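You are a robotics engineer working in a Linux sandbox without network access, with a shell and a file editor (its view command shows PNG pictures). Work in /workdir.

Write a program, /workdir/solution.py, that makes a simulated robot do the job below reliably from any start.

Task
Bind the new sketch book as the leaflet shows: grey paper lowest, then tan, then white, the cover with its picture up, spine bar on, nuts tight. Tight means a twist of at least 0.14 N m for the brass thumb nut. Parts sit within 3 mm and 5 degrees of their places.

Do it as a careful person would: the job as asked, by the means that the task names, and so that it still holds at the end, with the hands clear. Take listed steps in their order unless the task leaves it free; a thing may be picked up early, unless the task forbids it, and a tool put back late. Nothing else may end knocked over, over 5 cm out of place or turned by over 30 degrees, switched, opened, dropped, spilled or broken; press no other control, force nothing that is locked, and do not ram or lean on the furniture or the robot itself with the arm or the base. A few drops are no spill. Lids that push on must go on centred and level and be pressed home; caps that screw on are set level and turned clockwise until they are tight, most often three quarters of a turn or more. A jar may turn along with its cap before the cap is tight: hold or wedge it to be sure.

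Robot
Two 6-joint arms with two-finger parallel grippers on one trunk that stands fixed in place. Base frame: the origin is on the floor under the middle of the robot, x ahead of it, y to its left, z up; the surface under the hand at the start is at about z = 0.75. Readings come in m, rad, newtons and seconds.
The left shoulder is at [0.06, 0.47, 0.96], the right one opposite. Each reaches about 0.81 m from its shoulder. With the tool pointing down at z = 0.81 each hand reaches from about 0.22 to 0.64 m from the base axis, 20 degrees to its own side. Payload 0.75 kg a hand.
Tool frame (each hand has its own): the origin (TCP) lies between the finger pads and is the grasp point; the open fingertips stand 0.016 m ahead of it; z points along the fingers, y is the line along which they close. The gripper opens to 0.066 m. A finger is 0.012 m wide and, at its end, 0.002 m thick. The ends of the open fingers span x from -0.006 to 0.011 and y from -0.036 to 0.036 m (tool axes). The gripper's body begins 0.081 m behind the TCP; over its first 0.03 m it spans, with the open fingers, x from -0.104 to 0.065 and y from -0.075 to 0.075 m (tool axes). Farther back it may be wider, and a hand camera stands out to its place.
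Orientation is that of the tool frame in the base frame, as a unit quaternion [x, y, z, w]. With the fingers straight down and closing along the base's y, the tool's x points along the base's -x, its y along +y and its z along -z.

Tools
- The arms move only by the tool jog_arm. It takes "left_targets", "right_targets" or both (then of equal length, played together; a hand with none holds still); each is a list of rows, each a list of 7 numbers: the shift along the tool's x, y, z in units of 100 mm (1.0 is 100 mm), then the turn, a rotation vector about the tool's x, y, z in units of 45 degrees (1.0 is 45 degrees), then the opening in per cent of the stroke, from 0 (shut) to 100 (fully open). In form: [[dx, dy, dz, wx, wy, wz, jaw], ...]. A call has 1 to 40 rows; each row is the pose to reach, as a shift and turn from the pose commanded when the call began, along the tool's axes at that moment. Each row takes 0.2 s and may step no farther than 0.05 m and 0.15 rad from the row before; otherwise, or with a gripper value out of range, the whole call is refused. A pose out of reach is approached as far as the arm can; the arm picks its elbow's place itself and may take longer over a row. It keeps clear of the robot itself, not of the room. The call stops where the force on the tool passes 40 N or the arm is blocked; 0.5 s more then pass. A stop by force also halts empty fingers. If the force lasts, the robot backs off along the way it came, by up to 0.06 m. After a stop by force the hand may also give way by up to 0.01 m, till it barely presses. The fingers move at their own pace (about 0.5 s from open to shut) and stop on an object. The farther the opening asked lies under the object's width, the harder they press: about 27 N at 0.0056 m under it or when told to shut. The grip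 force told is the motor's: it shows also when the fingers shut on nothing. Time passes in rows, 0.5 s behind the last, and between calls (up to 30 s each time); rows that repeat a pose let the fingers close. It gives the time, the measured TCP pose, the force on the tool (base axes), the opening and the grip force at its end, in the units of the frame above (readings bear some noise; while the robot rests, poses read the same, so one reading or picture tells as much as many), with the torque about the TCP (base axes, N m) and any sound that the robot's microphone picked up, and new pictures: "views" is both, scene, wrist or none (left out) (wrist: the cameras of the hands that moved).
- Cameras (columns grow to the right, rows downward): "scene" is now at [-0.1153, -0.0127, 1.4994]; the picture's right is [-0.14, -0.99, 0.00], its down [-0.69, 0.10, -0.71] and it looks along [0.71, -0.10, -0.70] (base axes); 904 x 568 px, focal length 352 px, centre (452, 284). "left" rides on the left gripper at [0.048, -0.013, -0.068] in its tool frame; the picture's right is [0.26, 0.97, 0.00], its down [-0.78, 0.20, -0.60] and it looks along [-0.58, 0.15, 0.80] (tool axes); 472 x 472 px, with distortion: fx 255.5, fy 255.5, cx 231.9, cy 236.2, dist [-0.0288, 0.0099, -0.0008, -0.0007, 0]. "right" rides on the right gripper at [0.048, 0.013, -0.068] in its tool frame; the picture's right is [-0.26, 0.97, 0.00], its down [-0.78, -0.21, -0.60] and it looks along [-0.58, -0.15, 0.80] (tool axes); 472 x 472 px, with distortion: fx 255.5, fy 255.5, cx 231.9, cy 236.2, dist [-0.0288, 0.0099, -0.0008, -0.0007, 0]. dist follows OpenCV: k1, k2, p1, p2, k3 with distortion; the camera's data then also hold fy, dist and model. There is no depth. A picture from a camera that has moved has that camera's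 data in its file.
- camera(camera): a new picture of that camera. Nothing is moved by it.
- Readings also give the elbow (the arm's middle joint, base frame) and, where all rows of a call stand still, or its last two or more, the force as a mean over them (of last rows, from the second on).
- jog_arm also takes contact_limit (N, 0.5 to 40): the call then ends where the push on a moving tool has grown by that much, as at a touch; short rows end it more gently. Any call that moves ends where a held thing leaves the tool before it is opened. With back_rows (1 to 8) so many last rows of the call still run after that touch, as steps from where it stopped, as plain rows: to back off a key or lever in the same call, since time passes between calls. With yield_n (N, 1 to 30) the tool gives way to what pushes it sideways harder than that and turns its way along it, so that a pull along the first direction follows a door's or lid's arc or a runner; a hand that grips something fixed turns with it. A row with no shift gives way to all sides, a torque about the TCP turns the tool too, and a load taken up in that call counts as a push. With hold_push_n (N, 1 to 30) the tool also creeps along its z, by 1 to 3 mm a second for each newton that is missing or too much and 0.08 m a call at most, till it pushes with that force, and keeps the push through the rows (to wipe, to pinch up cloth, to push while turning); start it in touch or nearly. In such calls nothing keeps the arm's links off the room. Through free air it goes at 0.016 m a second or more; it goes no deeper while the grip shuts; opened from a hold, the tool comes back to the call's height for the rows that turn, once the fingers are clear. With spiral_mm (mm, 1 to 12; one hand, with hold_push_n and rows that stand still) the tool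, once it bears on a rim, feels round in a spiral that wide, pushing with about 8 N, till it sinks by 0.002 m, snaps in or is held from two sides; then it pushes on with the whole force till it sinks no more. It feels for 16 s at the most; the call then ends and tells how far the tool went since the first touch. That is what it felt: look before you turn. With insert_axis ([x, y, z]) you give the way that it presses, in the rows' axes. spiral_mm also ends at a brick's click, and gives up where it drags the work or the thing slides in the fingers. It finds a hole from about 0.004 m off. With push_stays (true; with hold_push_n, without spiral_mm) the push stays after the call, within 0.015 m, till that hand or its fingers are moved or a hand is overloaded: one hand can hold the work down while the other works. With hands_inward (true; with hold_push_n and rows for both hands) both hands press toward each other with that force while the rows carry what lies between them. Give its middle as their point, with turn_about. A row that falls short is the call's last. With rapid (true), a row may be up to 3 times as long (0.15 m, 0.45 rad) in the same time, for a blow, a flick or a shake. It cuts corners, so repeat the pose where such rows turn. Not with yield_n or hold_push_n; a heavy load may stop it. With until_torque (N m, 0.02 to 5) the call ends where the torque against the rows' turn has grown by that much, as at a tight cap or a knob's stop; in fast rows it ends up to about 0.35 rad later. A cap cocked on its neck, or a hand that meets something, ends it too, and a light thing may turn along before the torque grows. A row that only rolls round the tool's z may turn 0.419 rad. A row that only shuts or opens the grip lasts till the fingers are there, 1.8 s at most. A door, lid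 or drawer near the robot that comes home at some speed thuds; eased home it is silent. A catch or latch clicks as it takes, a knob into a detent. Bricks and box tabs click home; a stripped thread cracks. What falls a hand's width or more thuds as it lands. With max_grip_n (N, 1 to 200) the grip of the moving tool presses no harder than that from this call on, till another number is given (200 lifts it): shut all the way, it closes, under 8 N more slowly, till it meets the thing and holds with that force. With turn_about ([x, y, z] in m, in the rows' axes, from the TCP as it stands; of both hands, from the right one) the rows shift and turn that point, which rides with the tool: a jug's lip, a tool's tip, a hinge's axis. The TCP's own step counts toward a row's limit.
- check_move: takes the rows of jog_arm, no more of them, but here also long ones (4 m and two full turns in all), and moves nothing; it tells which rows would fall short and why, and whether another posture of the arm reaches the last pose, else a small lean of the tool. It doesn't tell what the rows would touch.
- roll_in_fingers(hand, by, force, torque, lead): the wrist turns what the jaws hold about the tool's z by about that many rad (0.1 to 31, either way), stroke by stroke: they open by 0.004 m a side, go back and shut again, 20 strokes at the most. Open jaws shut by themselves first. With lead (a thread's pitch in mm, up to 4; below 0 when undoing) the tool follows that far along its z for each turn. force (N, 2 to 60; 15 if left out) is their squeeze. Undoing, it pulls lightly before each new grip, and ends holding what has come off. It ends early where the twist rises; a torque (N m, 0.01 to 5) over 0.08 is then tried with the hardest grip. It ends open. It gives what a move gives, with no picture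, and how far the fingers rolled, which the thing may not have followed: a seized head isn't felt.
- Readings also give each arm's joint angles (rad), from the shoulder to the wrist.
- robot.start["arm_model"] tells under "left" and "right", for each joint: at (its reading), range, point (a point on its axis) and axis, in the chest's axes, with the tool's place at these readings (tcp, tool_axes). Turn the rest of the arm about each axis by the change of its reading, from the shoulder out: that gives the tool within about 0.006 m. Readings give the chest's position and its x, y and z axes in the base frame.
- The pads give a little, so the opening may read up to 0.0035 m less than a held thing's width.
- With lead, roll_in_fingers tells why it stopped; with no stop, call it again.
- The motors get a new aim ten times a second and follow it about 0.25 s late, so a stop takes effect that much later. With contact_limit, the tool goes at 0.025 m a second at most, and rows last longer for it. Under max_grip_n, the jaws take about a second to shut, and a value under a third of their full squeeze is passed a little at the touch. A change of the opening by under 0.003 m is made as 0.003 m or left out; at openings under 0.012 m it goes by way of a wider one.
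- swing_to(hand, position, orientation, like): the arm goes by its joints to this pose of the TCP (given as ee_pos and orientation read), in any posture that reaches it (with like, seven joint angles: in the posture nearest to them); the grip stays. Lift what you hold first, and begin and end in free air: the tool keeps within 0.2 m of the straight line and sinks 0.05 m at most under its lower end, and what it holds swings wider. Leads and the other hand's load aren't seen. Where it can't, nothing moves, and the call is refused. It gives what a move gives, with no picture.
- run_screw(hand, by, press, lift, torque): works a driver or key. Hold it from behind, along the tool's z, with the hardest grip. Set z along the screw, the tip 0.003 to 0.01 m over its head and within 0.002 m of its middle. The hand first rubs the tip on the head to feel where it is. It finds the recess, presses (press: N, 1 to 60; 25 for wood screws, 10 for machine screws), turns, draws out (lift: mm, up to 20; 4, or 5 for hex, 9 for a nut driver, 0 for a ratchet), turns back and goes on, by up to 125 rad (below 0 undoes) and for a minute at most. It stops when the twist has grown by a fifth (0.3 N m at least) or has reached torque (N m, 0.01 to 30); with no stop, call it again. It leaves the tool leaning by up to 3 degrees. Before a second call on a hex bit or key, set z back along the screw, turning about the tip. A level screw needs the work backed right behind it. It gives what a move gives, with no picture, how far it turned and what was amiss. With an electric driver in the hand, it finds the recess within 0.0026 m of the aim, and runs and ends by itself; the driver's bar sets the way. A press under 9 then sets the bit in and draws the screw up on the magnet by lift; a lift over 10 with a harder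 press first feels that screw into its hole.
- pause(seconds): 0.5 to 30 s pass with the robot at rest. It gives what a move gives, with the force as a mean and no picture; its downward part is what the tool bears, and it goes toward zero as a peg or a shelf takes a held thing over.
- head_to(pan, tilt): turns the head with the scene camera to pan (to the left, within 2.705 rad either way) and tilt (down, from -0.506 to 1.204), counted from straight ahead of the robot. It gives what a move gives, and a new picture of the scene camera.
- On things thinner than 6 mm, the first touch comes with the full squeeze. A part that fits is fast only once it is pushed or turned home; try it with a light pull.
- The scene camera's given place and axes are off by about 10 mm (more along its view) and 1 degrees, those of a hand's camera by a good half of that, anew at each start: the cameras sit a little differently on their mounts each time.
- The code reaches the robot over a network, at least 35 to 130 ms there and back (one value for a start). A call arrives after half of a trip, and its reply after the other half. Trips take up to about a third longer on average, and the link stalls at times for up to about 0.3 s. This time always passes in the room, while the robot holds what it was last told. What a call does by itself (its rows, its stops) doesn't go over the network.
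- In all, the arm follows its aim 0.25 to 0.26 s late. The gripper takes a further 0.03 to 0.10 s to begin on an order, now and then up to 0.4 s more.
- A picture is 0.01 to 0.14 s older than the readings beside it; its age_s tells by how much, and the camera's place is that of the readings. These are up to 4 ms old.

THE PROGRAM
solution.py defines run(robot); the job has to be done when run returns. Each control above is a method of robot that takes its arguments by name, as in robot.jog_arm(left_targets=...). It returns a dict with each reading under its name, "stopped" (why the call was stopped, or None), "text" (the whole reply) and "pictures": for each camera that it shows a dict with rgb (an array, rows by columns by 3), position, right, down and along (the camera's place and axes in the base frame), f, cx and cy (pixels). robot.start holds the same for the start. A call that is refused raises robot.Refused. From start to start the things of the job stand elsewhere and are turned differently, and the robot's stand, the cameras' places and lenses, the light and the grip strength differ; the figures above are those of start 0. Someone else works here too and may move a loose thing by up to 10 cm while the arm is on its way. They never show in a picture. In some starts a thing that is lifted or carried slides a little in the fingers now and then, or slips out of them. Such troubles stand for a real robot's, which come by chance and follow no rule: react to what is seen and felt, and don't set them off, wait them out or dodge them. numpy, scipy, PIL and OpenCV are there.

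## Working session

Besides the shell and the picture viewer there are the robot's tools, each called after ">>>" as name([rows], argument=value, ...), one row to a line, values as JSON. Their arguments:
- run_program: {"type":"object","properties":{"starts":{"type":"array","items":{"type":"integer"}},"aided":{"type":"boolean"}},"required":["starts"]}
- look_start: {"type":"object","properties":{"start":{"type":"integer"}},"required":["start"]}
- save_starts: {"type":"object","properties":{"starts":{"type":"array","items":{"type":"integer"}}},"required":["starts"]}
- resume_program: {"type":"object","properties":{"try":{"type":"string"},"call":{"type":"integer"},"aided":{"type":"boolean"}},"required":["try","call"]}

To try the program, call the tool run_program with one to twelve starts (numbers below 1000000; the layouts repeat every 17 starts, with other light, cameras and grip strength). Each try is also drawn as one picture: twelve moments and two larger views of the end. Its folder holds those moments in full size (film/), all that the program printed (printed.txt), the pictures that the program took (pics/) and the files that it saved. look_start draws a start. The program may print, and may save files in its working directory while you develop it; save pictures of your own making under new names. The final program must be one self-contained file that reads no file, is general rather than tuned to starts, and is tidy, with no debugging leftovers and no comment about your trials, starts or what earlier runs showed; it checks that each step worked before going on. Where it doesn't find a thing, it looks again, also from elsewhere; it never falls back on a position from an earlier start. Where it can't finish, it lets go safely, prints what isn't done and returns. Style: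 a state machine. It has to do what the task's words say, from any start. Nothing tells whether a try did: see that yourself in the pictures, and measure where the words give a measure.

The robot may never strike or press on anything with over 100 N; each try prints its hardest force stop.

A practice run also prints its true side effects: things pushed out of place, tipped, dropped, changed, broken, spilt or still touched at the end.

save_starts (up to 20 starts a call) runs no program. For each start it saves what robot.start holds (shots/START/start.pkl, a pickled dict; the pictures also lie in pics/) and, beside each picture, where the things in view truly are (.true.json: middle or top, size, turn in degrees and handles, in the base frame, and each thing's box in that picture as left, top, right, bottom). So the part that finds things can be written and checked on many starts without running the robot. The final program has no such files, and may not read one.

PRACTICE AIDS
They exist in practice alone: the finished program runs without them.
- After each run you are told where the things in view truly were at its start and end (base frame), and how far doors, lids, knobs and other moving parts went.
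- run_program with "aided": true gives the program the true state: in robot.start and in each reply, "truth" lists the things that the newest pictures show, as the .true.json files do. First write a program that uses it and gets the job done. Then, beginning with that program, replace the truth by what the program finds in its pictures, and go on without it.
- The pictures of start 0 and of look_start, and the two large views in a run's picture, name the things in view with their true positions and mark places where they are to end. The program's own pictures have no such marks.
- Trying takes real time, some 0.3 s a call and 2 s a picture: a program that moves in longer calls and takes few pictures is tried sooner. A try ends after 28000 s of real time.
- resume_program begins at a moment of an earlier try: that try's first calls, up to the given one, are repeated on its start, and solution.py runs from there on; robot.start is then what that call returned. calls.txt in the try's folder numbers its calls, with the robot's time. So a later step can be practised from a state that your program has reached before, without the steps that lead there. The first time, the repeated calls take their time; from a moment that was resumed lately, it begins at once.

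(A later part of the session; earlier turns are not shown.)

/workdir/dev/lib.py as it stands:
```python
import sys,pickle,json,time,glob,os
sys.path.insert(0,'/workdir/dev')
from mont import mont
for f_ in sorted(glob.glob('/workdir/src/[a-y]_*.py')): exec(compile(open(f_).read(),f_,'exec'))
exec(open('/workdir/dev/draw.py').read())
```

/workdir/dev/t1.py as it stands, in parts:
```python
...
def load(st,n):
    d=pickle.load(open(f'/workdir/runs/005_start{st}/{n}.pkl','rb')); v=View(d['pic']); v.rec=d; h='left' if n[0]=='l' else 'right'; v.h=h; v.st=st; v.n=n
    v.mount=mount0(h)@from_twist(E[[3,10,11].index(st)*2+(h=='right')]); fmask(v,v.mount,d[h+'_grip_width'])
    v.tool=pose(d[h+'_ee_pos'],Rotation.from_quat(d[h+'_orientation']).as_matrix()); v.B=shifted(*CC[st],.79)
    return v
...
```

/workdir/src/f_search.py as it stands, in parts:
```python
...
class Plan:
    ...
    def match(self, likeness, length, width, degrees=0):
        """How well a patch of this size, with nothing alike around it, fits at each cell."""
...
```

View /workdir/v/a.png

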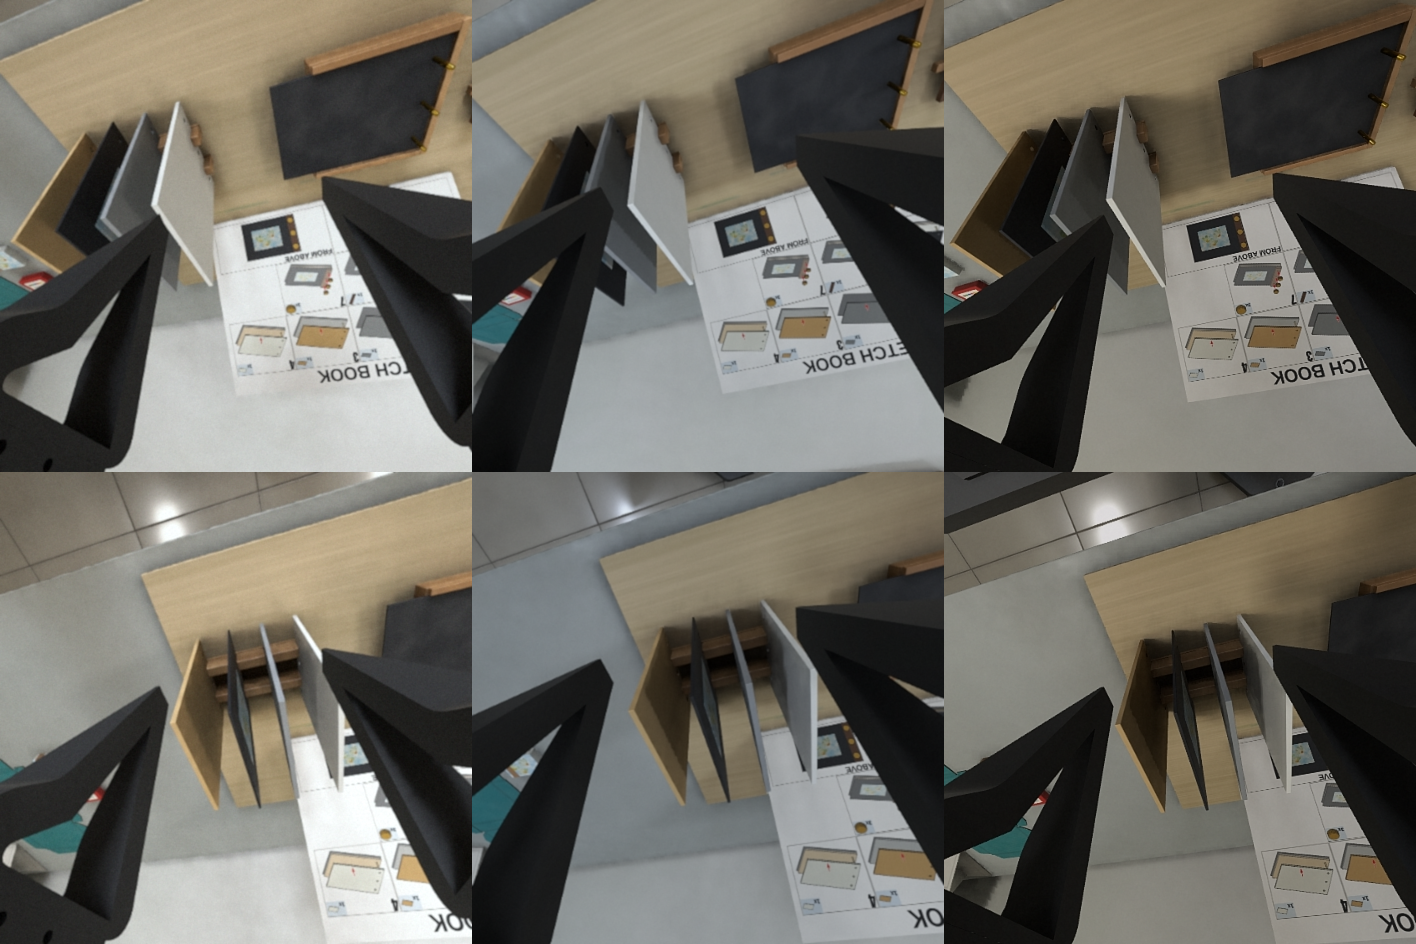

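```bash
cd /workdir && python dev/show.py 029_start2 3 1 v1 v3-5 2>&1 | tail -3; cp v/a.png v/b.png; python - <<'E'
import pickle,numpy as np
np.set_printoptions(precision=4,suppress=True,linewidth=170)
for r in ('028_start2','013_start3','013_start2'):
    for m in pickle.load(open('/workdir/runs/%s/moves.pkl'%r,'rb')):
        if m['side']=='right' and 36<m['t']<50: print(r,'%.1f'%m['t'],m['n'],m['w'],m['q'],m['c']-m['q'])
E
```

```text
028_start2 36.2 3 0.0299 [ 0.932  0.066  2.334  1.4   -0.846 -0.846] [-0.0049  0.0118 -0.0019 -0.0195 -0.0043  0.017 ]
028_start2 37.0 1 0.0299 [ 0.927  0.077  2.334  1.386 -0.846 -0.84 ] [-0.0003  0.0068 -0.0113 -0.0083 -0.0041  0.0133]
028_start2 39.0 4 0.0299 [ 0.792  0.241  2.225  1.215 -0.777 -0.74 ] [-0.0023 -0.0026 -0.0195  0.0138  0.0065 -0.0152]
028_start2 39.8 1 0.0299 [ 0.787  0.237  2.213  1.236 -0.763 -0.771] [ 0.0027 -0.0329 -0.0115 -0.0003 -0.0069  0.0063]
028_start2 41.2 3 0.0041 [ 0.787  0.236  2.21   1.237 -0.761 -0.773] [ 0.0027 -0.0319 -0.0085 -0.0013 -0.0089  0.0083]
028_start2 42.7 4 0.0041 [ 0.787  0.133  2.19   1.372 -0.733 -0.949] [ 0.0075 -0.0326 -0.0195  0.0106 -0.0045 -0.0122]
028_start2 44.9 8 0.0041 [ 0.796 -0.11   1.84   2.026 -0.838 -1.822] [ 0.0003 -0.0426 -0.0125  0.0082 -0.0007 -0.0119]
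028_start2 48.1 12 0.0 [ 0.906  0.091  1.845  1.705 -0.651 -0.937] [ 0.     -0.0199 -0.0055  0.      0.      0.    ]
028_start2 49.5 3 0.0119 [ 0.906  0.091  1.845  1.702 -0.651 -0.932] [ 0.     -0.0199 -0.0055  0.003   0.     -0.005 ]
013_start3 36.5 1 0.03 [ 1.145  0.134  2.257  1.567 -0.944 -0.935] [-0.0004 -0.0349  0.0103 -0.0089  0.0024  0.0072]
013_start3 38.6 5 0.03 [ 0.988  0.265  2.176  1.415 -0.843 -0.869] [ 0.0001 -0.0048 -0.0115 -0.0044  0.0028  0.006 ]
013_start3 39.4 1 0.03 [ 0.988  0.269  2.168  1.417 -0.838 -0.871] [ 0.0057 -0.0088 -0.0055 -0.0066 -0.0023  0.0083]
013_start3 40.8 3 0.0043 [ 0.988  0.271  2.166  1.412 -0.838 -0.862] [ 0.0057 -0.0108 -0.0035 -0.0016 -0.0023 -0.0007]
013_start3 42.4 5 0.0043 [ 0.99   0.164  2.147  1.532 -0.826 -1.044] [ 0.0039 -0.0344 -0.0148 -0.0039 -0.0036  0.0013]
013_start3 44.7 8 0.0043 [ 0.99  -0.086  1.817  1.981 -0.955 -1.761] [ 0.004  -0.0293 -0.0278  0.0049 -0.008  -0.0122]
013_start3 48.7 12 0.0043 [ 1.079  0.412  1.859  1.168 -0.731  0.017] [ 0.0035 -0.0035 -0.0023 -0.0003 -0.0069  0.0022]
013_start2 36.8 1 0.0299 [ 0.792  0.244  2.211  1.225 -0.773 -0.754] [-0.0032 -0.0417 -0.0053  0.0058  0.0028 -0.0091]
013_start2 37.7 1 0.0299 [ 0.789  0.239  2.211  1.227 -0.77  -0.759] [-0.0002 -0.0405  0.0056  0.0048 -0.0002 -0.0054]
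013_start2 39.1 3 0.0041 [ 0.789  0.237  2.211  1.232 -0.77  -0.766] [-0.0002 -0.0385  0.0056 -0.0002 -0.0002  0.0016]
013_start2 40.5 4 0.0041 [ 0.791  0.136  2.196  1.367 -0.745 -0.942] [ 0.0024 -0.0414 -0.0196  0.0127  0.0101 -0.02  ]
013_start2 42.7 8 0.0041 [ 0.791 -0.119  1.845  2.028 -0.826 -1.829] [ 0.0024 -0.0395 -0.0147  0.0056 -0.0062 -0.0069]
013_start2 47.3 12 0.0041 [ 0.916  0.361  1.937  0.99  -0.693  0.178] [ 0.0039 -0.0024  0.0006 -0.0044 -0.0077  0.0029]
```

View /workdir/v/b.png

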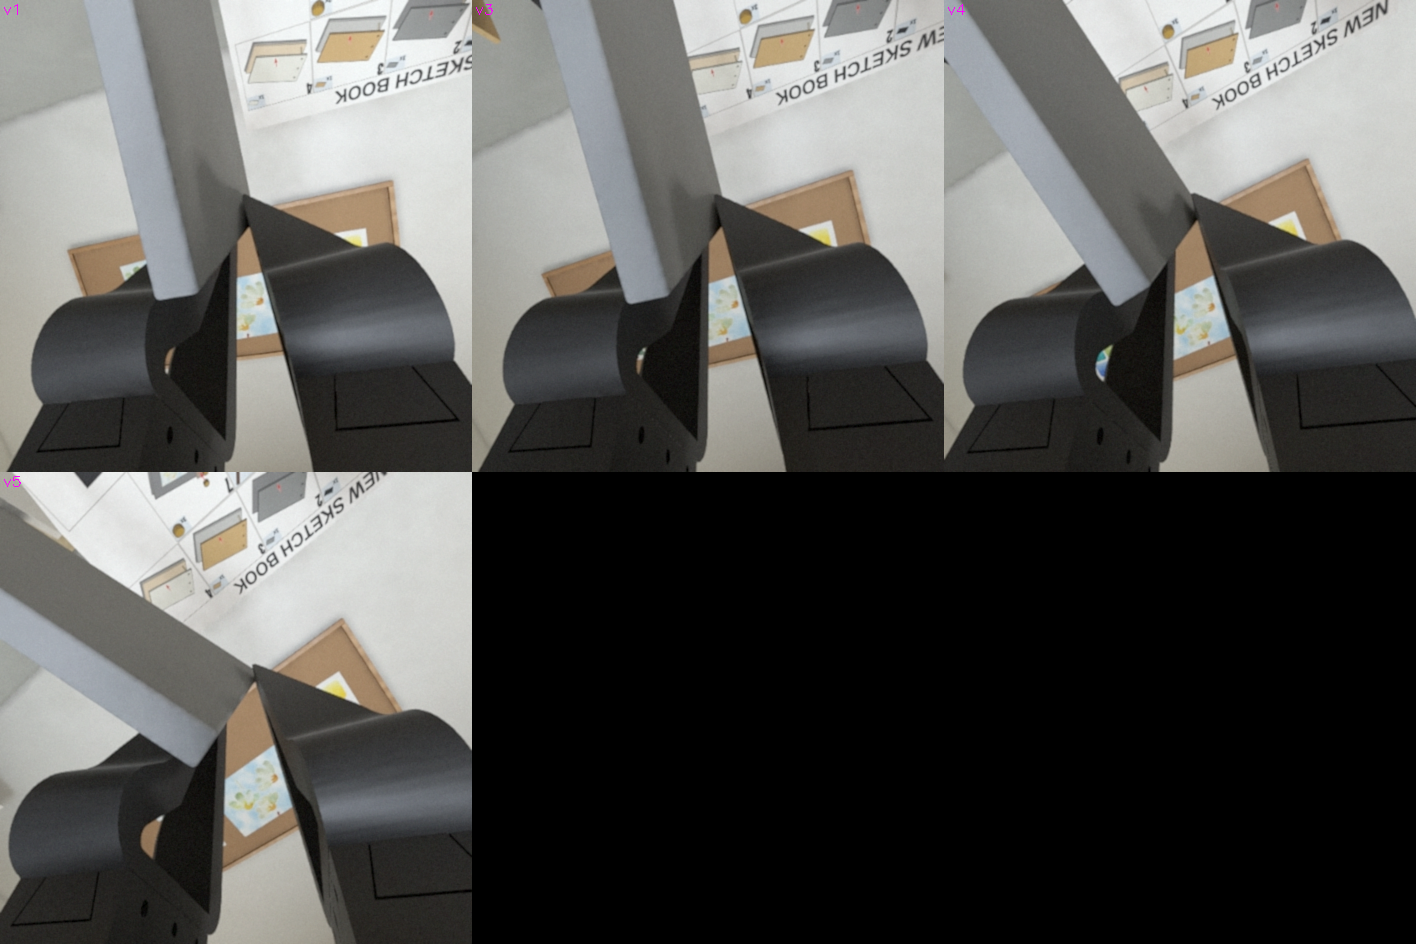

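```bash
cd /workdir && grep -v '^    fit' runs/028_start6/log.txt | sed -n '/find_nuts/,$p' | cut -c1-190 | head -120
```

```text
[148 201s] == find_nuts
[150 206s]      truth back[0.424, -0.095, 0.804] y-90.0 t0 spin[0.426, -0.013, 0.811] y-90.0 t0 bras[0.299, 0.025, 0.769] y-146.0 t0 bras[0.373, 0.123, 0.769] y121.0 t0 bras[0.422, 0.293, 0.
[152 208s]      truth back[0.424, -0.095, 0.804] y-90.0 t0 spin[0.426, -0.013, 0.811] y-90.0 t0 bras[0.299, 0.025, 0.769] y-146.0 t0 bras[0.373, 0.123, 0.769] y121.0 t0 bras[0.422, 0.293, 0.
[152 208s] spots [[-0.126, 0.12, 0.007], [-0.051, 0.218, 0.007], [-0.003, 0.389, -0.005]]
[152 208s] == study_nut
[155 213s]      truth back[0.424, -0.095, 0.804] y-90.0 t0 spin[0.426, -0.013, 0.811] y-90.0 t0 bras[0.299, 0.025, 0.769] y-146.0 t0 bras[0.373, 0.123, 0.769] y121.0 t0 bras[0.422, 0.293, 0.
[159 221s]      truth back[0.424, -0.095, 0.804] y-90.0 t0 spin[0.426, -0.013, 0.811] y-90.0 t0 bras[0.299, 0.025, 0.769] y-146.0 t0 bras[0.373, 0.123, 0.769] y121.0 t0 bras[0.422, 0.293, 0.
[159 221s]    not placed
[159 221s] rest {0: np.float64(0.89), 40: np.float64(0.7), 85: np.float64(0.49), 180: np.float64(0.49)} [ -3.  388.4  -6. ] [0. 0. 1.] tri [ -2.6 388.5  -4.1]
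[159 221s] == take_nut
[163 229s]      truth back[0.424, -0.095, 0.804] y-90.0 t0 spin[0.426, -0.013, 0.811] y-90.0 t0 bras[0.299, 0.025, 0.769] y-146.0 t0 bras[0.373, 0.123, 0.769] y121.0 t0 bras[0.422, 0.293, 0.
[163 229s] nut [-0.1 0.2 0.1 | 0.0 0.0 0.0] 0.77 hand [-0.7 -0.4 -30.8 | 0.3 -0.1 0.1]
[165 230s]      truth back[0.424, -0.095, 0.804] y-90.0 t0 spin[0.426, -0.013, 0.811] y-90.0 t0 bras[0.299, 0.025, 0.769] y-146.0 t0 bras[0.373, 0.123, 0.769] y121.0 t0 bras[0.422, 0.293, 0.
[165 230s]    not placed
[165 230s] nut [-1.3 0.4 0.3 | -0.0 -0.0 -0.0] 0.7 hand [1.4 0.3 -7.4 | -0.1 0.3 -0.1]
[171 236s] width 0.019
[172 236s]      truth back[0.424, -0.095, 0.804] y-90.0 t0 spin[0.426, -0.013, 0.811] y-90.0 t0 bras[0.299, 0.025, 0.769] y-146.0 t0 bras[0.373, 0.123, 0.769] y121.0 t0 bras[0.421, 0.292, 0.
[172 236s]    not placed
[172 236s] in hand [1.6 0.7 0.5 | -0.1 0.3 0.1] [ 1.8 -0.7 13.4] 0.82 pitch 14
[172 236s] == carry_nut
[175 242s] == seat_nut
[176 242s]      truth back[0.424, -0.095, 0.804] y-90.0 t0 spin[0.426, -0.013, 0.811] y-90.0 t0 bras[0.299, 0.025, 0.769] y-146.0 t0 bras[0.373, 0.123, 0.769] y121.0 t0 bras[0.47, -0.015, 0.
[176 242s]    slid [-0.0 -0.1 -0.0 | 0.0 0.0 0.0] 0.82
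[176 242s] posts [-0.7 -0.2 -0.0 | -0.0 0.0 -0.2] 0.6
[178 243s]      truth back[0.424, -0.095, 0.804] y-90.0 t0 spin[0.426, -0.013, 0.811] y-90.0 t0 bras[0.299, 0.025, 0.769] y-146.0 t0 bras[0.373, 0.123, 0.769] y121.0 t0 bras[0.473, -0.015, 0
[178 243s]    slid [-0.2 0.1 0.1 | 0.0 -0.0 0.0] 0.77
[178 243s] nut-post [-0.2  0.   7.1] aim 8.0 [4.1, -6.4, 1.4]
[180 245s]      truth back[0.425, -0.095, 0.804] y-90.0 t0 spin[0.426, -0.013, 0.811] y-90.0 t0 bras[0.299, 0.025, 0.769] y-146.0 t0 bras[0.373, 0.123, 0.769] y121.0 t0 bras[0.473, -0.014, 0
[180 245s]    slid [-0.0 0.8 0.5 | 0.0 0.0 -0.0] 0.77
[180 245s] nut-post [-0.1  0.8  0.7] aim -2.0 [2.4, -4.2, 10.3]
[182 247s] == turn_nut
[184 249s]      truth back[0.425, -0.095, 0.804] y-90.0 t0 spin[0.426, -0.013, 0.811] y-90.0 t0 bras[0.299, 0.025, 0.769] y-146.0 t0 bras[0.373, 0.123, 0.769] y121.0 t0 bras[0.473, -0.014, 0
[184 249s] book [-0.7 0.7 -0.0 | 0.0 0.0 -0.2] 0.52
[184 249s] nut on post [47.7 80.1 64.3] 0.61
[185 251s]    low tip [ 2.6 -0.9 60.2] lean 14.0 j6 -2.70 w 30.0 0.1 F [0.1, 0.5, 2.0] Tz -0.01
[187 253s]    shut tip [ 2.6 -2.1 59.3] lean 14.5 j6 -2.70 w 20.2 22.2 F [6.0, -6.8, 12.7] Tz 0.01
[188 256s]    STOPPED jog_arm stopped in row 13 (left hand): the torque grew by the amount asked; the commanded pose is now the measured one
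[188 256s]    turned 3.01 firm 1 height 63.9 tip [ 1.4 -1.  56.2] lean 13.8 j6 0.31 w 19.0 15.2 F [1.8, -2.4, -0.2] Tz 0.02
[190 258s] == tighten_nut
[192 260s]      truth back[0.425, -0.094, 0.804] y-90.0 t0 spin[0.424, -0.014, 0.811] y-90.0 t0 bras[0.299, 0.025, 0.769] y-146.0 t0 bras[0.373, 0.123, 0.769] y121.0 t0 bras[0.472, -0.013, 0
[192 260s] book [-0.7 -0.2 -0.0 | -0.0 0.0 -0.2] 0.66
[192 260s] nut on post [45.1 81.5 63.9] 0.64
[195 263s]    low tip [ 2.1 -1.  57.9] lean 13.0 j6 -0.44 w 30.0 0.1 F [12.4, -13.4, -0.9] Tz -0.04
[197 265s]    shut tip [ 2.3 -1.2 58.3] lean 13.1 j6 -0.44 w 18.9 33.0 F [-9.5, 12.9, 6.8] Tz 0.02
[198 269s]    STOPPED jog_arm stopped in row 18 (left hand): the torque grew by the amount asked; the commanded pose is now the measured one
[198 269s]    turned 0.82 firm 1 height 63.8 tip [ 2.3 -1.7 56.7] lean 13.2 j6 0.38 w 18.3 32.7 F [-4.6, 4.9, 1.2] Tz -0.05
[202 272s]      truth back[0.425, -0.095, 0.804] y-90.0 t0 spin[0.424, -0.013, 0.811] y-90.0 t0 bras[0.299, 0.025, 0.769] y-146.0 t0 bras[0.373, 0.123, 0.769] y121.0 t0 bras[0.472, -0.014, 0
[202 272s] book [-0.7 0.1 -0.0 | -0.0 0.0 -0.2] 0.51
[202 272s] nut on post [47.4 80.7 63.8] 0.62
[206 277s]    low tip [ 3.3 -1.8 59.5] lean 14.0 j6 -0.45 w 30.4 0.0 F [11.8, -13.1, -1.2] Tz 0.07
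[208 279s]    shut tip [ 2.3 -1.9 59.2] lean 14.0 j6 -0.45 w 19.0 33.3 F [0.3, -1.0, 11.2] Tz -0.10
[209 285s]    turned 0.89 firm 0 height 63.6 tip [ 1.9 -3.  58.2] lean 13.7 j6 0.43 w 18.9 33.4 F [3.6, -3.9, 7.1] Tz 0.12
[211 288s] == turn_nut
[213 290s]      truth back[0.425, -0.095, 0.804] y-90.0 t0 spin[0.424, -0.014, 0.811] y-90.0 t0 bras[0.299, 0.025, 0.769] y-146.0 t0 bras[0.373, 0.123, 0.769] y121.0 t0 bras[0.472, -0.014, 0
[213 290s] book [-0.8 -0.8 -0.0 | -0.0 0.0 -0.2] 0.35
[213 290s] nut on post [46.8 80.  63.7] 0.59
[214 291s]    low tip [ 1.3  0.2 57.2] lean 14.2 j6 -2.70 w 30.0 0.1 F [1.7, -2.5, 3.1] Tz -0.08
[216 293s]    shut tip [ 1.1 -0.8 56.3] lean 14.2 j6 -2.70 w 18.9 14.8 F [-9.5, 11.2, 5.8] Tz -0.02
[217 294s]    STOPPED jog_arm stopped in row 3 (left hand): the torque grew by the amount asked; the commanded pose is now the measured one
[217 294s]    turned 0.19 firm 1 height 63.6 tip [ 2.3 -0.3 56.4] lean 14.4 j6 -2.51 w 19.3 16.5 F [2.9, -2.7, 0.9] Tz -0.03
[219 296s] == tighten_nut
[221 298s]      truth back[0.424, -0.095, 0.804] y-90.0 t0 spin[0.423, -0.013, 0.811] y-90.0 t0 bras[0.299, 0.025, 0.769] y-146.0 t0 bras[0.373, 0.123, 0.769] y121.0 t0 bras[0.471, -0.014, 0
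[221 298s] book [-0.7 0.5 -0.0 | -0.0 0.0 -0.2] 0.43
[221 298s] nut on post [45.9 81.3 63.8] 0.59
[224 301s]    low tip [ 2.4 -1.1 58.2] lean 13.8 j6 -0.47 w 30.2 0.0 F [11.4, -13.6, -1.2] Tz 0.05
[226 303s]    shut tip [ 1.9 -1.8 58.1] lean 14.0 j6 -0.47 w 19.7 32.9 F [2.0, -2.3, 9.4] Tz -0.05
[227 308s]    turned 0.89 firm 0 height 63.5 tip [ 1.4 -2.8 57. ] lean 14.0 j6 0.42 w 19.5 31.7 F [5.7, -5.3, 12.0] Tz 0.14
[229 311s] == turn_nut
[231 314s]      truth back[0.425, -0.094, 0.804] y-90.0 t0 spin[0.424, -0.013, 0.811] y-90.0 t0 bras[0.299, 0.025, 0.769] y-146.0 t0 bras[0.373, 0.123, 0.769] y121.0 t0 bras[0.472, -0.014, 0
[231 314s] book [-0.7 0.4 -0.0 | -0.0 0.0 -0.2] 0.88
[231 314s] nut on post [46.6 80.4 63.5] 0.52
[234 317s]    low tip [ 0.7  1.1 57.8] lean 13.7 j6 -2.70 w 30.4 0.0 F [10.0, -11.9, -0.8] Tz 0.07
[236 319s]    shut tip [-0.1  2.6 57.5] lean 13.4 j6 -2.70 w 19.5 15.2 F [-8.6, 10.4, 5.8] Tz 0.03
[237 320s]    STOPPED jog_arm stopped in row 3 (left hand): the torque grew by the amount asked; the commanded pose is now the measured one
[237 320s]    turned 0.29 firm 1 height 63.4 tip [ 1.4  0.3 57.4] lean 14.2 j6 -2.41 w 19.5 15.5 F [0.7, -1.5, 1.0] Tz -0.02
[239 322s] == tighten_nut
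[241 323s]      truth back[0.424, -0.094, 0.804] y-90.0 t0 spin[0.423, -0.013, 0.811] y-90.0 t0 bras[0.299, 0.025, 0.769] y-146.0 t0 bras[0.373, 0.123, 0.769] y121.0 t0 bras[0.471, -0.013, 0
[241 323s] book [-0.7 0.4 -0.0 | -0.0 0.0 -0.2] 0.59
[241 323s] nut on post [45.9 81.8 63.6] 0.6
[243 326s]    low tip [ 2.4  0.2 57. ] lean 13.5 j6 -0.47 w 30.5 0.2 F [5.1, -6.1, -1.8] Tz -0.06
[245 328s]    shut tip [ 2.2 -1.5 56.5] lean 13.9 j6 -0.47 w 19.3 33.0 F [0.3, -0.7, 8.2] Tz -0.04
[246 333s]    STOPPED jog_arm stopped in row 14 (left hand): the torque grew by the amount asked; the commanded pose is now the measured one
[246 333s]    turned 0.63 firm 1 height 63.3 tip [ 1.2 -2.5 55.9] lean 13.9 j6 0.16 w 18.5 30.8 F [-6.8, 7.8, -0.2] Tz -0.09
[250 336s]      truth back[0.425, -0.094, 0.804] y-90.0 t0 spin[0.424, -0.014, 0.811] y-90.0 t0 bras[0.299, 0.025, 0.769] y-146.0 t0 bras[0.373, 0.123, 0.769] y121.0 t0 bras[0.471, -0.013, 0
[250 336s] book [-0.7 0.3 0.0 | -0.0 0.0 -0.2] 0.54
[250 336s] nut on post [45.1 82.  63.2] 0.62
[254 340s]    low tip [ 1.6 -0.8 58.2] lean 12.9 j6 -0.45 w 30.5 0.0 F [-10.4, 12.0, -0.1] Tz -0.01
[256 342s]    shut tip [ 2.  -1.6 58.2] lean 12.8 j6 -0.45 w 19.7 32.7 F [-11.7, 13.3, 6.7] Tz -0.02
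[257 347s]    STOPPED jog_arm stopped in row 18 (left hand): the torque grew by the amount asked; the commanded pose is now the measured one
[257 347s]    turned 0.86 firm 1 height 63.2 tip [ 2.4 -3.6 55.9] lean 13.1 j6 0.41 w 18.8 29.8 F [-4.7, 5.0, -0.8] Tz -0.07
[259 349s] == check_posts
[263 353s]      truth back[0.424, -0.095, 0.804] y-90.0 t0 spin[0.424, -0.014, 0.811] y-90.0 t0 bras[0.299, 0.025, 0.769] y-146.0 t0 bras[0.373, 0.123, 0.769] y121.0 t0 bras[0.472, -0.014, 0
[263 353s] book [-0.2 -0.3 0.0 | -0.0 0.0 0.2] 0.72
[263 353s]   post [0.2 0.6 -10.5 | 0.0 -0.0 -0.0] 0.25 0.044
[263 353s]   post [0.1 -0.1 0.5 | 0.0 -0.0 -0.0] 0.25 -0.004
[263 353s]   post [0.2 -0.0 1.4 | 0.0 -0.0 -0.0] 0.9 0.176
[263 353s] on posts {-0.047: None, 0.0: None, 0.047: np.float64(0.06302538255059423)} known {0.047: np.float64(0.06321625033051004)}
[263 353s] == find_nuts
[266 359s]      truth back[0.424, -0.095, 0.804] y-90.0 t0 spin[0.424, -0.014, 0.811] y-90.0 t0 bras[0.299, 0.025, 0.769] y-146.0 t0 bras[0.373, 0.123, 0.769] y121.0 t0 bras[0.472, -0.014, 0
[266 359s] spots [[-0.126, 0.12, 0.007], [-0.051, 0.218, 0.007]]
[266 359s] == study_nut
[269 366s]      truth back[0.424, -0.095, 0.804] y-90.0 t0 spin[0.424, -0.014, 0.811] y-90.0 t0 bras[0.299, 0.025, 0.769] y-146.0 t0 bras[0.373, 0.123, 0.769] y121.0 t0 bras[0.472, -0.014, 0
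[269 366s] == find_nuts
[272 371s]      truth back[0.424, -0.095, 0.804] y-90.0 t0 spin[0.424, -0.014, 0.811] y-90.0 t0 bras[0.299, 0.025, 0.769] y-146.0 t0 bras[0.373, 0.123, 0.769] y121.0 t0 bras[0.472, -0.014, 0
[272 371s] spots [[-0.126, 0.12, 0.007], [-0.051, 0.218, 0.007]]
[272 371s] == study_nut
[275 378s]      truth back[0.424, -0.095, 0.804] y-90.0 t0 spin[0.424, -0.014, 0.811] y-90.0 t0 bras[0.299, 0.025, 0.769] y-146.0 t0 bras[0.373, 0.123, 0.769] y121.0 t0 bras[0.472, -0.014, 0
[275 378s] == find_nuts
[278 384s]      truth back[0.424, -0.095, 0.804] y-90.0 t0 spin[0.424, -0.014, 0.811] y-90.0 t0 bras[0.299, 0.025, 0.769] y-146.0 t0 bras[0.373, 0.123, 0.769] y121.0 t0 bras[0.472, -0.014, 0
[278 384s] spots [[-0.126, 0.12, 0.007], [-0.051, 0.218, 0.007]]
[278 384s] == study_nut
[281 390s]      truth back[0.424, -0.095, 0.804] y-90.0 t0 spin[0.424, -0.014, 0.811] y-90.0 t0 bras[0.299, 0.025, 0.769] y-146.0 t0 bras[0.373, 0.123, 0.769] y121.0 t0 bras[0.472, -0.014, 0
[281 390s] == find_nuts
[284 396s]      truth back[0.424, -0.095, 0.804] y-90.0 t0 spin[0.424, -0.014, 0.811] y-90.0 t0 bras[0.299, 0.025, 0.769] y-146.0 t0 bras[0.373, 0.123, 0.769] y121.0 t0 bras[0.472, -0.014, 0
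[284 396s] spots [[-0.126, 0.12, 0.007], [-0.051, 0.218, 0.007]]
[284 396s] == study_nut
[287 402s]      truth back[0.424, -0.095, 0.804] y-90.0 t0 spin[0.424, -0.014, 0.811] y-90.0 t0 bras[0.299, 0.025, 0.769] y-146.0 t0 bras[0.373, 0.123, 0.769] y121.0 t0 bras[0.472, -0.014, 0
[287 402s] == find_nuts
[290 408s]      truth back[0.424, -0.095, 0.804] y-90.0 t0 spin[0.424, -0.014, 0.811] y-90.0 t0 bras[0.299, 0.025, 0.769] y-146.0 t0 bras[0.373, 0.123, 0.769] y121.0 t0 bras[0.472, -0.014, 0
[290 408s] spots [[-0.126, 0.12, 0.007], [-0.051, 0.218, 0.007]]
```

```bash
cd /workdir && cat > dev/strokes.py <<'E'
import re,sys,glob
for d in sorted(glob.glob('/workdir/runs/%s*'%sys.argv[1])):
    print(d); out=[]; low=None; state=''
    for l in open(d+'/log.txt'):
        if '== seat_nut' in l:
            if out: print('  ',' '.join(out)); out=[]
        if 'TROUBLE' in l and out: out.append('!')
        if 'STOPPED' in l and 'left the tool' in l: out.append('LEFT')
        m=re.search(r'shut tip \[(.*?)\] lean (\S+) j6 (\S+) w (\S+) (\S+)',l)
        if m: low=m
        m=re.search(r'turned (\S+) firm (\d) height (\S+) tip \[(.*?)\] lean (\S+) .* Tz (\S+)',l)
        if m:
            hard=float(low.group(3))>-1.5
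            if not out: out.append('lean %s:'%m.group(5))
            out.append('%s%s%s(h%s z%.0f-%.0f T%s)'%('H' if hard else '',m.group(1),'*' if m.group(2)=='1' else '',m.group(3),float(low.group(1).split()[2]),float(m.group(4).split()[2]),m.group(6).replace('0.','.')))
    if out: print('  ',' '.join(out))
E
python dev/strokes.py 028
```

```text
/workdir/runs/028_start0
   lean 14.4: 3.15*(h63.8 z58-57 T-.02) H0.89(h63.7 z63-58 T.00) 5.39(h63.0 z59-56 T.05) 2.77*(h62.6 z56-57 T-.00) H0.89(h62.4 z59-57 T.02) 5.38(h61.7 z58-55 T.05) 1.36*(h61.5 z55-56 T-.06) H0.89(h61.3 z58-56 T.08) 5.39(h60.6 z59-56 T.05) 5.39(h59.8 z58-55 T.07) 5.39(h59.0 z56-55 T.07) 0.52*(h59.0 z55-56 T-.11) H0.89(h59.0 z57-57 T.17) H0.89(h59.0 z57-57 T.13) H0.88(h59.0 z58-56 T.17) H0.88(h59.0 z58-54 T.16) H0.88(h59.0 z58-54 T.19) H0.89(h59.0 z59-55 T.12) H0.89(h59.0 z58-54 T.21) H0.88(h59.0 z56-55 T.13) H0.88(h59.0 z58-56 T.18) ! 1.11*(h59.0 z57-55 T-.04) H0.89(h59.0 z60-58 T.09) ! 1.18*(h59.0 z58-56 T-.12) H0.88(h59.0 z58-57 T.22) ! LEFT 1.50(h59.0 z59-57 T-.06) H0.87(h59.0 z61-59 T.26) H0.88(h59.0 z59-57 T.28) H0.89(h59.0 z59-56 T.17) H0.88(h59.0 z59-58 T.19) ! LEFT 3.49(h59.0 z60-57 T.01) H0.89(h59.0 z58-57 T.14) H0.65*(h59.0 z58-58 T-.04) ! 1.40*(h59.0 z58-57 T-.04) ! 2.90*(h59.0 z58-57 T-.07) H0.88(h59.0 z62-58 T.25) H0.64*(h59.0 z57-56 T-.12) H0.65*(h59.0 z57-57 T-.04)
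   lean 6.0: 5.38(h63.3 z59-54 T.03) 5.40(h62.5 z56-54 T.03) 0.46*(h62.4 z56-56 T-.03) H0.89(h62.3 z56-55 T.07) 3.15*(h61.8 z57-55 T-.07) H0.89(h61.7 z55-53 T.05) 1.13*(h61.5 z58-54 T-.02) H0.90(h61.4 z55-55 T.01) ! ! 5.39(h60.7 z56-54 T.02) ! 5.39(h60.0 z57-55 T.00) 1.85*(h59.7 z53-54 T-.06) H0.89(h59.6 z61-60 T.05) 1.20*(h59.4 z55-56 T-.07) H0.90(h59.3 z59-57 T.03) 5.39(h59.0 z59-54 T.00) H0.89(h59.0 z60-55 T.10) H0.88(h59.0 z56-55 T.14) H0.89(h59.0 z59-54 T.11) H0.88(h59.0 z55-55 T.16) H0.24*(h59.0 z61-59 T-.03) H0.27*(h59.0 z55-54 T.03)
   lean 0.4: 5.38(h63.5 z54-53 T.05) 5.39(h62.7 z56-55 T.00) 5.40(h61.9 z55-53 T.06) 5.39(h61.1 z57-56 T-.01) 5.39(h60.4 z55-54 T.07) 4.63*(h59.7 z55-54 T-.07) H0.89(h59.6 z55-55 T.04) 5.17*(h59.0 z55-54 T-.05) H0.89(h59.0 z54-53 T.16) H0.89(h59.0 z53-53 T.10) H0.89(h59.0 z56-54 T.17) H0.32*(h59.0 z56-56 T-.02) H0.89(h59.0 z53-52 T.13) H0.10*(h59.0 z55-54 T-.09) H0.11*(h59.0 z56-56 T-.12)
/workdir/runs/028_start13
   lean 0.2: 5.38(h63.5 z54-53 T.09) 5.40(h62.8 z57-57 T-.02) 5.38(h62.0 z57-54 T.09) 5.39(h61.2 z59-55 T.01) 5.38(h60.4 z59-58 T.03) 5.39(h59.7 z56-55 T.03) 5.39(h59.0 z56-56 T.08) H0.44*(h59.0 z54-55 T-.14) H0.47*(h59.0 z57-54 T-.15)
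   lean 0.5: 5.39(h63.5 z57-56 T.02) 5.39(h62.8 z55-55 T.04) 3.76*(h62.2 z55-54 T-.05) H0.90(h62.1 z56-56 T.02) 5.39(h61.3 z59-58 T.04) 5.39(h60.5 z57-55 T.01) 0.09*(h60.5 z54-54 T.00) H0.89(h60.4 z55-53 T.09) 5.39(h59.6 z58-57 T.08) 5.38*(h59.0 z56-54 T-.06) H0.22*(h59.0 z55-56 T-.11) H0.17*(h59.0 z55-55 T-.13) ! ! ! ! ! ! ! ! ! LEFT ! ! ! LEFT ! ! ! LEFT ! ! !
   lean 0.6: 0.05*(h64.3 z60-60 T-.10) ! 0.71*(h64.3 z58-58 T-.08) H0.00(h64.3 z58-58 T-.14) 0.08*(h64.3 z60-60 T-.10) ! 0.13*(h64.1 z58-58 T-.09) H0.00(h64.1 z54-54 T-.17) 0.04*(h64.1 z60-60 T-.11) H0.00(h64.1 z56-56 T-.20) 0.11*(h64.1 z60-60 T-.10) H0.00(h64.1 z53-53 T-.12) 0.21*(h64.0 z60-61 T-.08) !
/workdir/runs/028_start14
   lean 0.3: 5.39(h63.5 z56-52 T.05) 5.39(h62.8 z57-55 T.01) 5.38(h62.0 z61-58 T.08) 5.38(h61.2 z58-57 T.04) 5.39(h60.4 z58-55 T.04) 4.96*(h59.7 z56-54 T-.09) H0.89(h59.6 z59-56 T.08) 5.02*(h59.0 z55-52 T-.06) H0.49*(h59.0 z56-54 T-.07) H0.89(h59.0 z54-53 T.12) H0.12*(h59.0 z57-56 T-.13) H0.14*(h59.0 z54-53 T-.11) ! ! ! ! ! ! !
   lean 0.1: 5.39(h63.5 z59-56 T.05) 5.38(h62.8 z58-56 T.04) 5.38(h62.0 z56-55 T.04) 1.20*(h61.8 z55-55 T-.03) H0.89(h61.7 z58-58 T.04) 5.38(h60.9 z56-54 T.09) 5.39(h60.1 z56-55 T.04) 5.38(h59.4 z54-54 T.04) 3.04*(h59.0 z56-55 T-.06) H0.34*(h59.0 z55-55 T-.12) H0.12*(h59.0 z55-55 T-.19) ! ! ! ! !
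   lean 0.2: 5.39(h63.5 z56-56 T.04) 5.38(h62.8 z58-56 T.07) 5.38(h62.0 z59-57 T.05) 5.39(h61.2 z58-57 T.02) 5.39(h60.4 z59-57 T.06) 5.39(h59.7 z56-56 T.00) 5.39(h59.0 z55-55 T.10) H0.65*(h59.0 z58-57 T-.13) H0.04*(h59.0 z56-56 T-.10)
/workdir/runs/028_start2
   LEFT !
/workdir/runs/028_start4
   lean 3.4: 5.39(h63.5 z57-53 T.03) 5.39(h62.8 z56-52 T.04) 5.39(h62.0 z53-54 T.05) 5.39(h61.2 z52-53 T.04) 0.88*(h61.1 z53-53 T-.11) H0.89(h61.0 z53-54 T.08) 2.76*(h60.6 z55-52 T-.09) H0.90(h60.4 z57-55 T.04) ! 1.72*(h60.4 z55-56 T-.03) H0.89(h60.3 z59-58 T.07) 5.39(h59.5 z53-50 T.05) 2.77*(h59.1 z55-54 T-.12) H0.89(h59.0 z55-55 T.07) H0.12*(h59.0 z56-56 T-.09) H0.13*(h59.0 z58-57 T-.09)
   lean 0.2: 5.39(h63.3 z56-56 T.02) 5.39(h62.5 z58-57 T.03) 5.39(h61.7 z57-57 T.10) 5.39(h61.0 z57-56 T.03) 5.39(h60.2 z57-54 T.09) 4.87*(h59.5 z56-55 T-.07) ! 3.76*(h59.3 z55-54 T-.04) H0.89(h59.2 z57-54 T.07) 1.44*(h59.0 z57-53 T-.02) H0.18*(h59.0 z56-56 T-.12) H0.21*(h59.0 z55-54 T-.03)
   lean 0.4: 5.39(h63.5 z56-55 T.05) 5.40(h62.8 z56-56 T.03) 5.39(h62.0 z57-57 T.06) 5.39(h61.2 z57-56 T.02) 5.39(h60.4 z58-57 T.01) 5.39(h59.7 z59-58 T.05) 5.39(h59.0 z58-57 T.01) H0.61*(h59.0 z59-59 T-.08) H0.48*(h59.0 z56-55 T-.06)
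/workdir/runs/028_start6
   lean 13.8: 3.01*(h63.9 z59-56 T.02) H0.82*(h63.8 z58-57 T-.05) H0.89(h63.6 z59-58 T.12) 0.19*(h63.6 z56-56 T-.03) H0.89(h63.5 z58-57 T.14) 0.29*(h63.4 z58-57 T-.02) H0.63*(h63.3 z56-56 T-.09) H0.86*(h63.2 z58-56 T-.07)
/workdir/runs/028_start9
   lean 5.7: 5.39(h63.5 z58-59 T.06) 5.39(h62.8 z58-53 T.06) 5.38(h62.0 z58-54 T.03) 5.39(h61.2 z60-58 T.01) 5.38(h60.4 z56-54 T.06) 5.39(h59.7 z59-54 T.04) 5.39(h59.0 z53-53 T.07) H0.88(h59.0 z59-57 T.26) H0.88(h59.0 z59-55 T.28) H0.88*(h59.0 z59-54 T.03) H0.89(h59.0 z56-55 T.11) H0.89(h59.0 z57-54 T.13) H0.89(h59.0 z59-55 T.16) H0.89(h59.0 z57-54 T.13) H0.88(h59.0 z56-55 T.17) H0.87*(h59.0 z56-55 T-.14) H0.83*(h59.0 z57-53 T-.12)
   lean 0.2: 5.39(h63.5 z54-54 T.04) 5.40(h62.8 z57-53 T-.00) 5.40(h62.0 z57-55 T.03) 5.39(h61.2 z56-55 T.06) 5.39(h60.4 z57-56 T.06) 5.38(h59.7 z57-55 T.01) 5.39(h59.0 z57-52 T-.02) H0.89(h59.0 z57-55 T.23) H0.90(h59.0 z56-54 T.10) H0.12*(h59.0 z59-58 T-.06) H0.14*(h59.0 z56-57 T-.12) ! ! ! ! ! ! ! ! ! ! ! ! ! ! ! ! ! ! ! ! !
```

```bash
cd /workdir && cat > dev/yaw.py <<'E'
import re,sys,glob
d=sorted(glob.glob('/workdir/runs/%s*'%sys.argv[1]))[0]; lo,hi=int(sys.argv[2]),int(sys.argv[3])
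post=None; last=None; tot=0; pend=None; shut=''
for l in open(d+'/log.txt'):
    m=re.match(r'\[(\d+) ',l)
    if not m: continue
    n=int(m.group(1))
    if '== seat_nut' in l: last=None; tot=0; pend=None; known=None
    if 'truth' in l:
        nuts=[(eval(c),float(y)) for c,y in re.findall(r'bras(\[.*?\]) y(\S+)',l)]; nuts=[x for x in nuts if x[0][2]>0.815]
        b=re.search(r'back(\[.*?\]) y(\S+)',l); cur=(nuts,b)
    m=re.search(r'nut on post \[(.*?)\] (\S+)',l)
    if m and cur[1]:
        x=float(m.group(1).split()[0])/1000; c=eval(cur[1].group(1))
        nut=min(cur[0],key=lambda t:abs(t[0][0]-c[0]-x))
        if last is not None:
            dy=(last-nut[1])%360
            if pend is None and dy>300: dy-=360
            if pend is not None and pend<1 and dy>200: dy-=360
            tot+=dy
            if lo<=n<=hi: print('     -> nut turned %.0f total %.0f z %.3f  seen %s %s book %s'%(dy,tot,nut[0][2],m.group(1),m.group(2),c))
        last=nut[1]; pend=None
    m=re.search(r'turned (\S+) firm',l)
    if m: pend=float(m.group(1))
    if lo<=n<=hi and ('shut tip' in l or 'turned' in l or 'TROUBLE' in l or 'seat_nut' in l or 'on posts' in l): print(re.sub(r' +',' ',l.strip())[:150])
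E
python dev/yaw.py 028_start9 240 380
```

```text
     -> nut turned 314 total 1861 z 0.822  seen 46.3 81.4 59.6 0.52 book [0.424, -0.045, 0.804]
[243 343s] shut tip [-1.9 1.8 52.9] lean 4.6 j6 -2.69 w 19.7 10.9 F [0.7, 0.3, 8.1] Tz 0.05
[244 350s] turned 5.39 firm 0 height 59.0 tip [-2.4 -0. 53. ] lean 4.7 j6 2.71 w 19.7 10.3 F [-9.0, 9.1, 4.9] Tz 0.07
     -> nut turned 314 total 2175 z 0.821  seen 46.3 81.5 59.1 0.57 book [0.424, -0.045, 0.804]
[251 360s] shut tip [ 1.9 -3. 58.8] lean 5.0 j6 -0.44 w 19.1 23.1 F [-9.6, 8.2, 6.9] Tz 0.02
[252 366s] turned 0.88 firm 0 height 59.0 tip [ 1. -5.3 56.8] lean 5.3 j6 0.45 w 19.4 22.9 F [5.3, -7.8, 8.3] Tz 0.26
     -> nut turned 1 total 2176 z 0.821  seen 46.5 81.3 58.9 0.5 book [0.425, -0.045, 0.804]
[259 373s] shut tip [ 1.2 -1.7 58.6] lean 4.9 j6 -0.45 w 19.1 22.7 F [-0.1, -0.7, 11.4] Tz 0.02
[260 378s] turned 0.88 firm 0 height 59.0 tip [ 1. -2.1 54.7] lean 4.8 j6 0.43 w 19.4 22.6 F [4.7, -5.4, 8.5] Tz 0.28
     -> nut turned 0 total 2176 z 0.821  seen 46.1 81.4 58.9 0.48 book [0.425, -0.045, 0.804]
[267 386s] shut tip [ 1.7 -1.9 58.6] lean 4.9 j6 -0.45 w 19.1 23.1 F [-12.7, 12.9, 6.7] Tz 0.05
[268 393s] turned 0.88 firm 1 height 59.0 tip [ 1.1 -1.1 53.8] lean 4.7 j6 0.43 w 19.1 22.7 F [7.9, -9.3, 5.1] Tz 0.03
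     -> nut turned 1 total 2177 z 0.821  seen 47.6 81.1 59.1 0.45 book [0.425, -0.045, 0.804]
[277 402s] shut tip [ 1.8 -1.9 56.4] lean 4.9 j6 -0.44 w 19.1 22.9 F [-6.3, 7.5, 7.2] Tz 0.03
[278 408s] turned 0.89 firm 0 height 59.0 tip [ 1.7 -4.2 55.1] lean 5.1 j6 0.45 w 19.4 22.7 F [0.7, -1.9, 8.9] Tz 0.11
     -> nut turned 16 total 2193 z 0.821  seen 46.5 81.3 59.1 0.49 book [0.424, -0.045, 0.804]
[285 415s] shut tip [ 1.3 -1.1 56.8] lean 4.9 j6 -0.44 w 19.7 22.6 F [-9.6, 9.7, 5.0] Tz 0.02
[286 421s] turned 0.89 firm 0 height 59.0 tip [-0.3 -2.4 54.2] lean 4.7 j6 0.45 w 19.7 23.5 F [4.8, -6.9, 10.3] Tz 0.13
     -> nut turned 12 total 2205 z 0.821  seen 46.1 81.7 59.  0.5 book [0.424, -0.045, 0.804]
[294 430s] shut tip [ 2.5 -2.6 59. ] lean 5.5 j6 -0.44 w 20.0 23.0 F [0.0, -0.6, 7.3] Tz 0.02
[295 436s] turned 0.89 firm 0 height 59.0 tip [ 0.6 -3.6 55.4] lean 5.1 j6 0.45 w 19.4 21.7 F [-0.3, -1.4, 7.9] Tz 0.16
     -> nut turned 16 total 2221 z 0.821  seen 47.7 81.9 59.1 0.44 book [0.424, -0.044, 0.804]
[305 446s] shut tip [ 1.8 -2.6 57.1] lean 4.9 j6 -0.44 w 19.1 22.7 F [-5.4, 4.5, 7.6] Tz 0.03
[306 452s] turned 0.89 firm 0 height 59.0 tip [ 0.8 -4.8 54.3] lean 5.1 j6 0.45 w 19.7 23.0 F [-6.1, 4.8, 7.4] Tz 0.13
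     -> nut turned 34 total 2255 z 0.821  seen 46.8 81.2 59.1 0.48 book [0.424, -0.045, 0.804]
[316 462s] shut tip [ 3. -1.5 56.3] lean 5.0 j6 -0.44 w 19.7 23.4 F [-10.4, 10.2, 6.3] Tz 0.08
[317 469s] turned 0.88 firm 0 height 59.0 tip [ 1.5 -5. 55.2] lean 5.2 j6 0.44 w 19.1 21.3 F [-2.1, -1.0, 6.8] Tz 0.17
     -> nut turned 14 total 2269 z 0.821  seen 46.8 81.5 59.1 0.5 book [0.424, -0.045, 0.804]
[324 477s] shut tip [ 3.4 -2.3 55.5] lean 5.1 j6 -0.45 w 19.1 22.8 F [6.7, -7.8, 16.1] Tz 0.02
[325 485s] turned 0.87 firm 1 height 59.0 tip [ 1.5 -4.7 54.6] lean 5.1 j6 0.42 w 19.1 23.4 F [10.0, -10.3, 6.7] Tz -0.14
     -> nut turned 41 total 2310 z 0.821  seen 45.7 81.5 59.  0.49 book [0.424, -0.045, 0.804]
[332 493s] shut tip [ 1. -1.8 57.3] lean 5.0 j6 -0.47 w 19.1 22.9 F [-11.5, 11.5, 5.7] Tz 0.03
[333 500s] turned 0.83 firm 1 height 59.0 tip [ 0.7 -2.3 53.4] lean 4.9 j6 0.36 w 19.1 22.8 F [8.7, -9.6, 4.7] Tz -0.12
[339 506s] on posts {-0.047: None, 0.0: None, 0.047: np.float64(0.05945358820493392)} known {0.047: 0.059}
[363 546s] == seat_nut
[378 560s] shut tip [-0.9 1.4 54.5] lean 0.3 j6 -2.69 w 18.8 6.8 F [-1.5, 2.9, 3.6] Tz -0.05
[379 567s] turned 5.39 firm 0 height 63.5 tip [-1. -0.2 53.8] lean 0.2 j6 2.70 w 18.8 8.0 F [-3.5, 5.0, 3.7] Tz 0.04
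```

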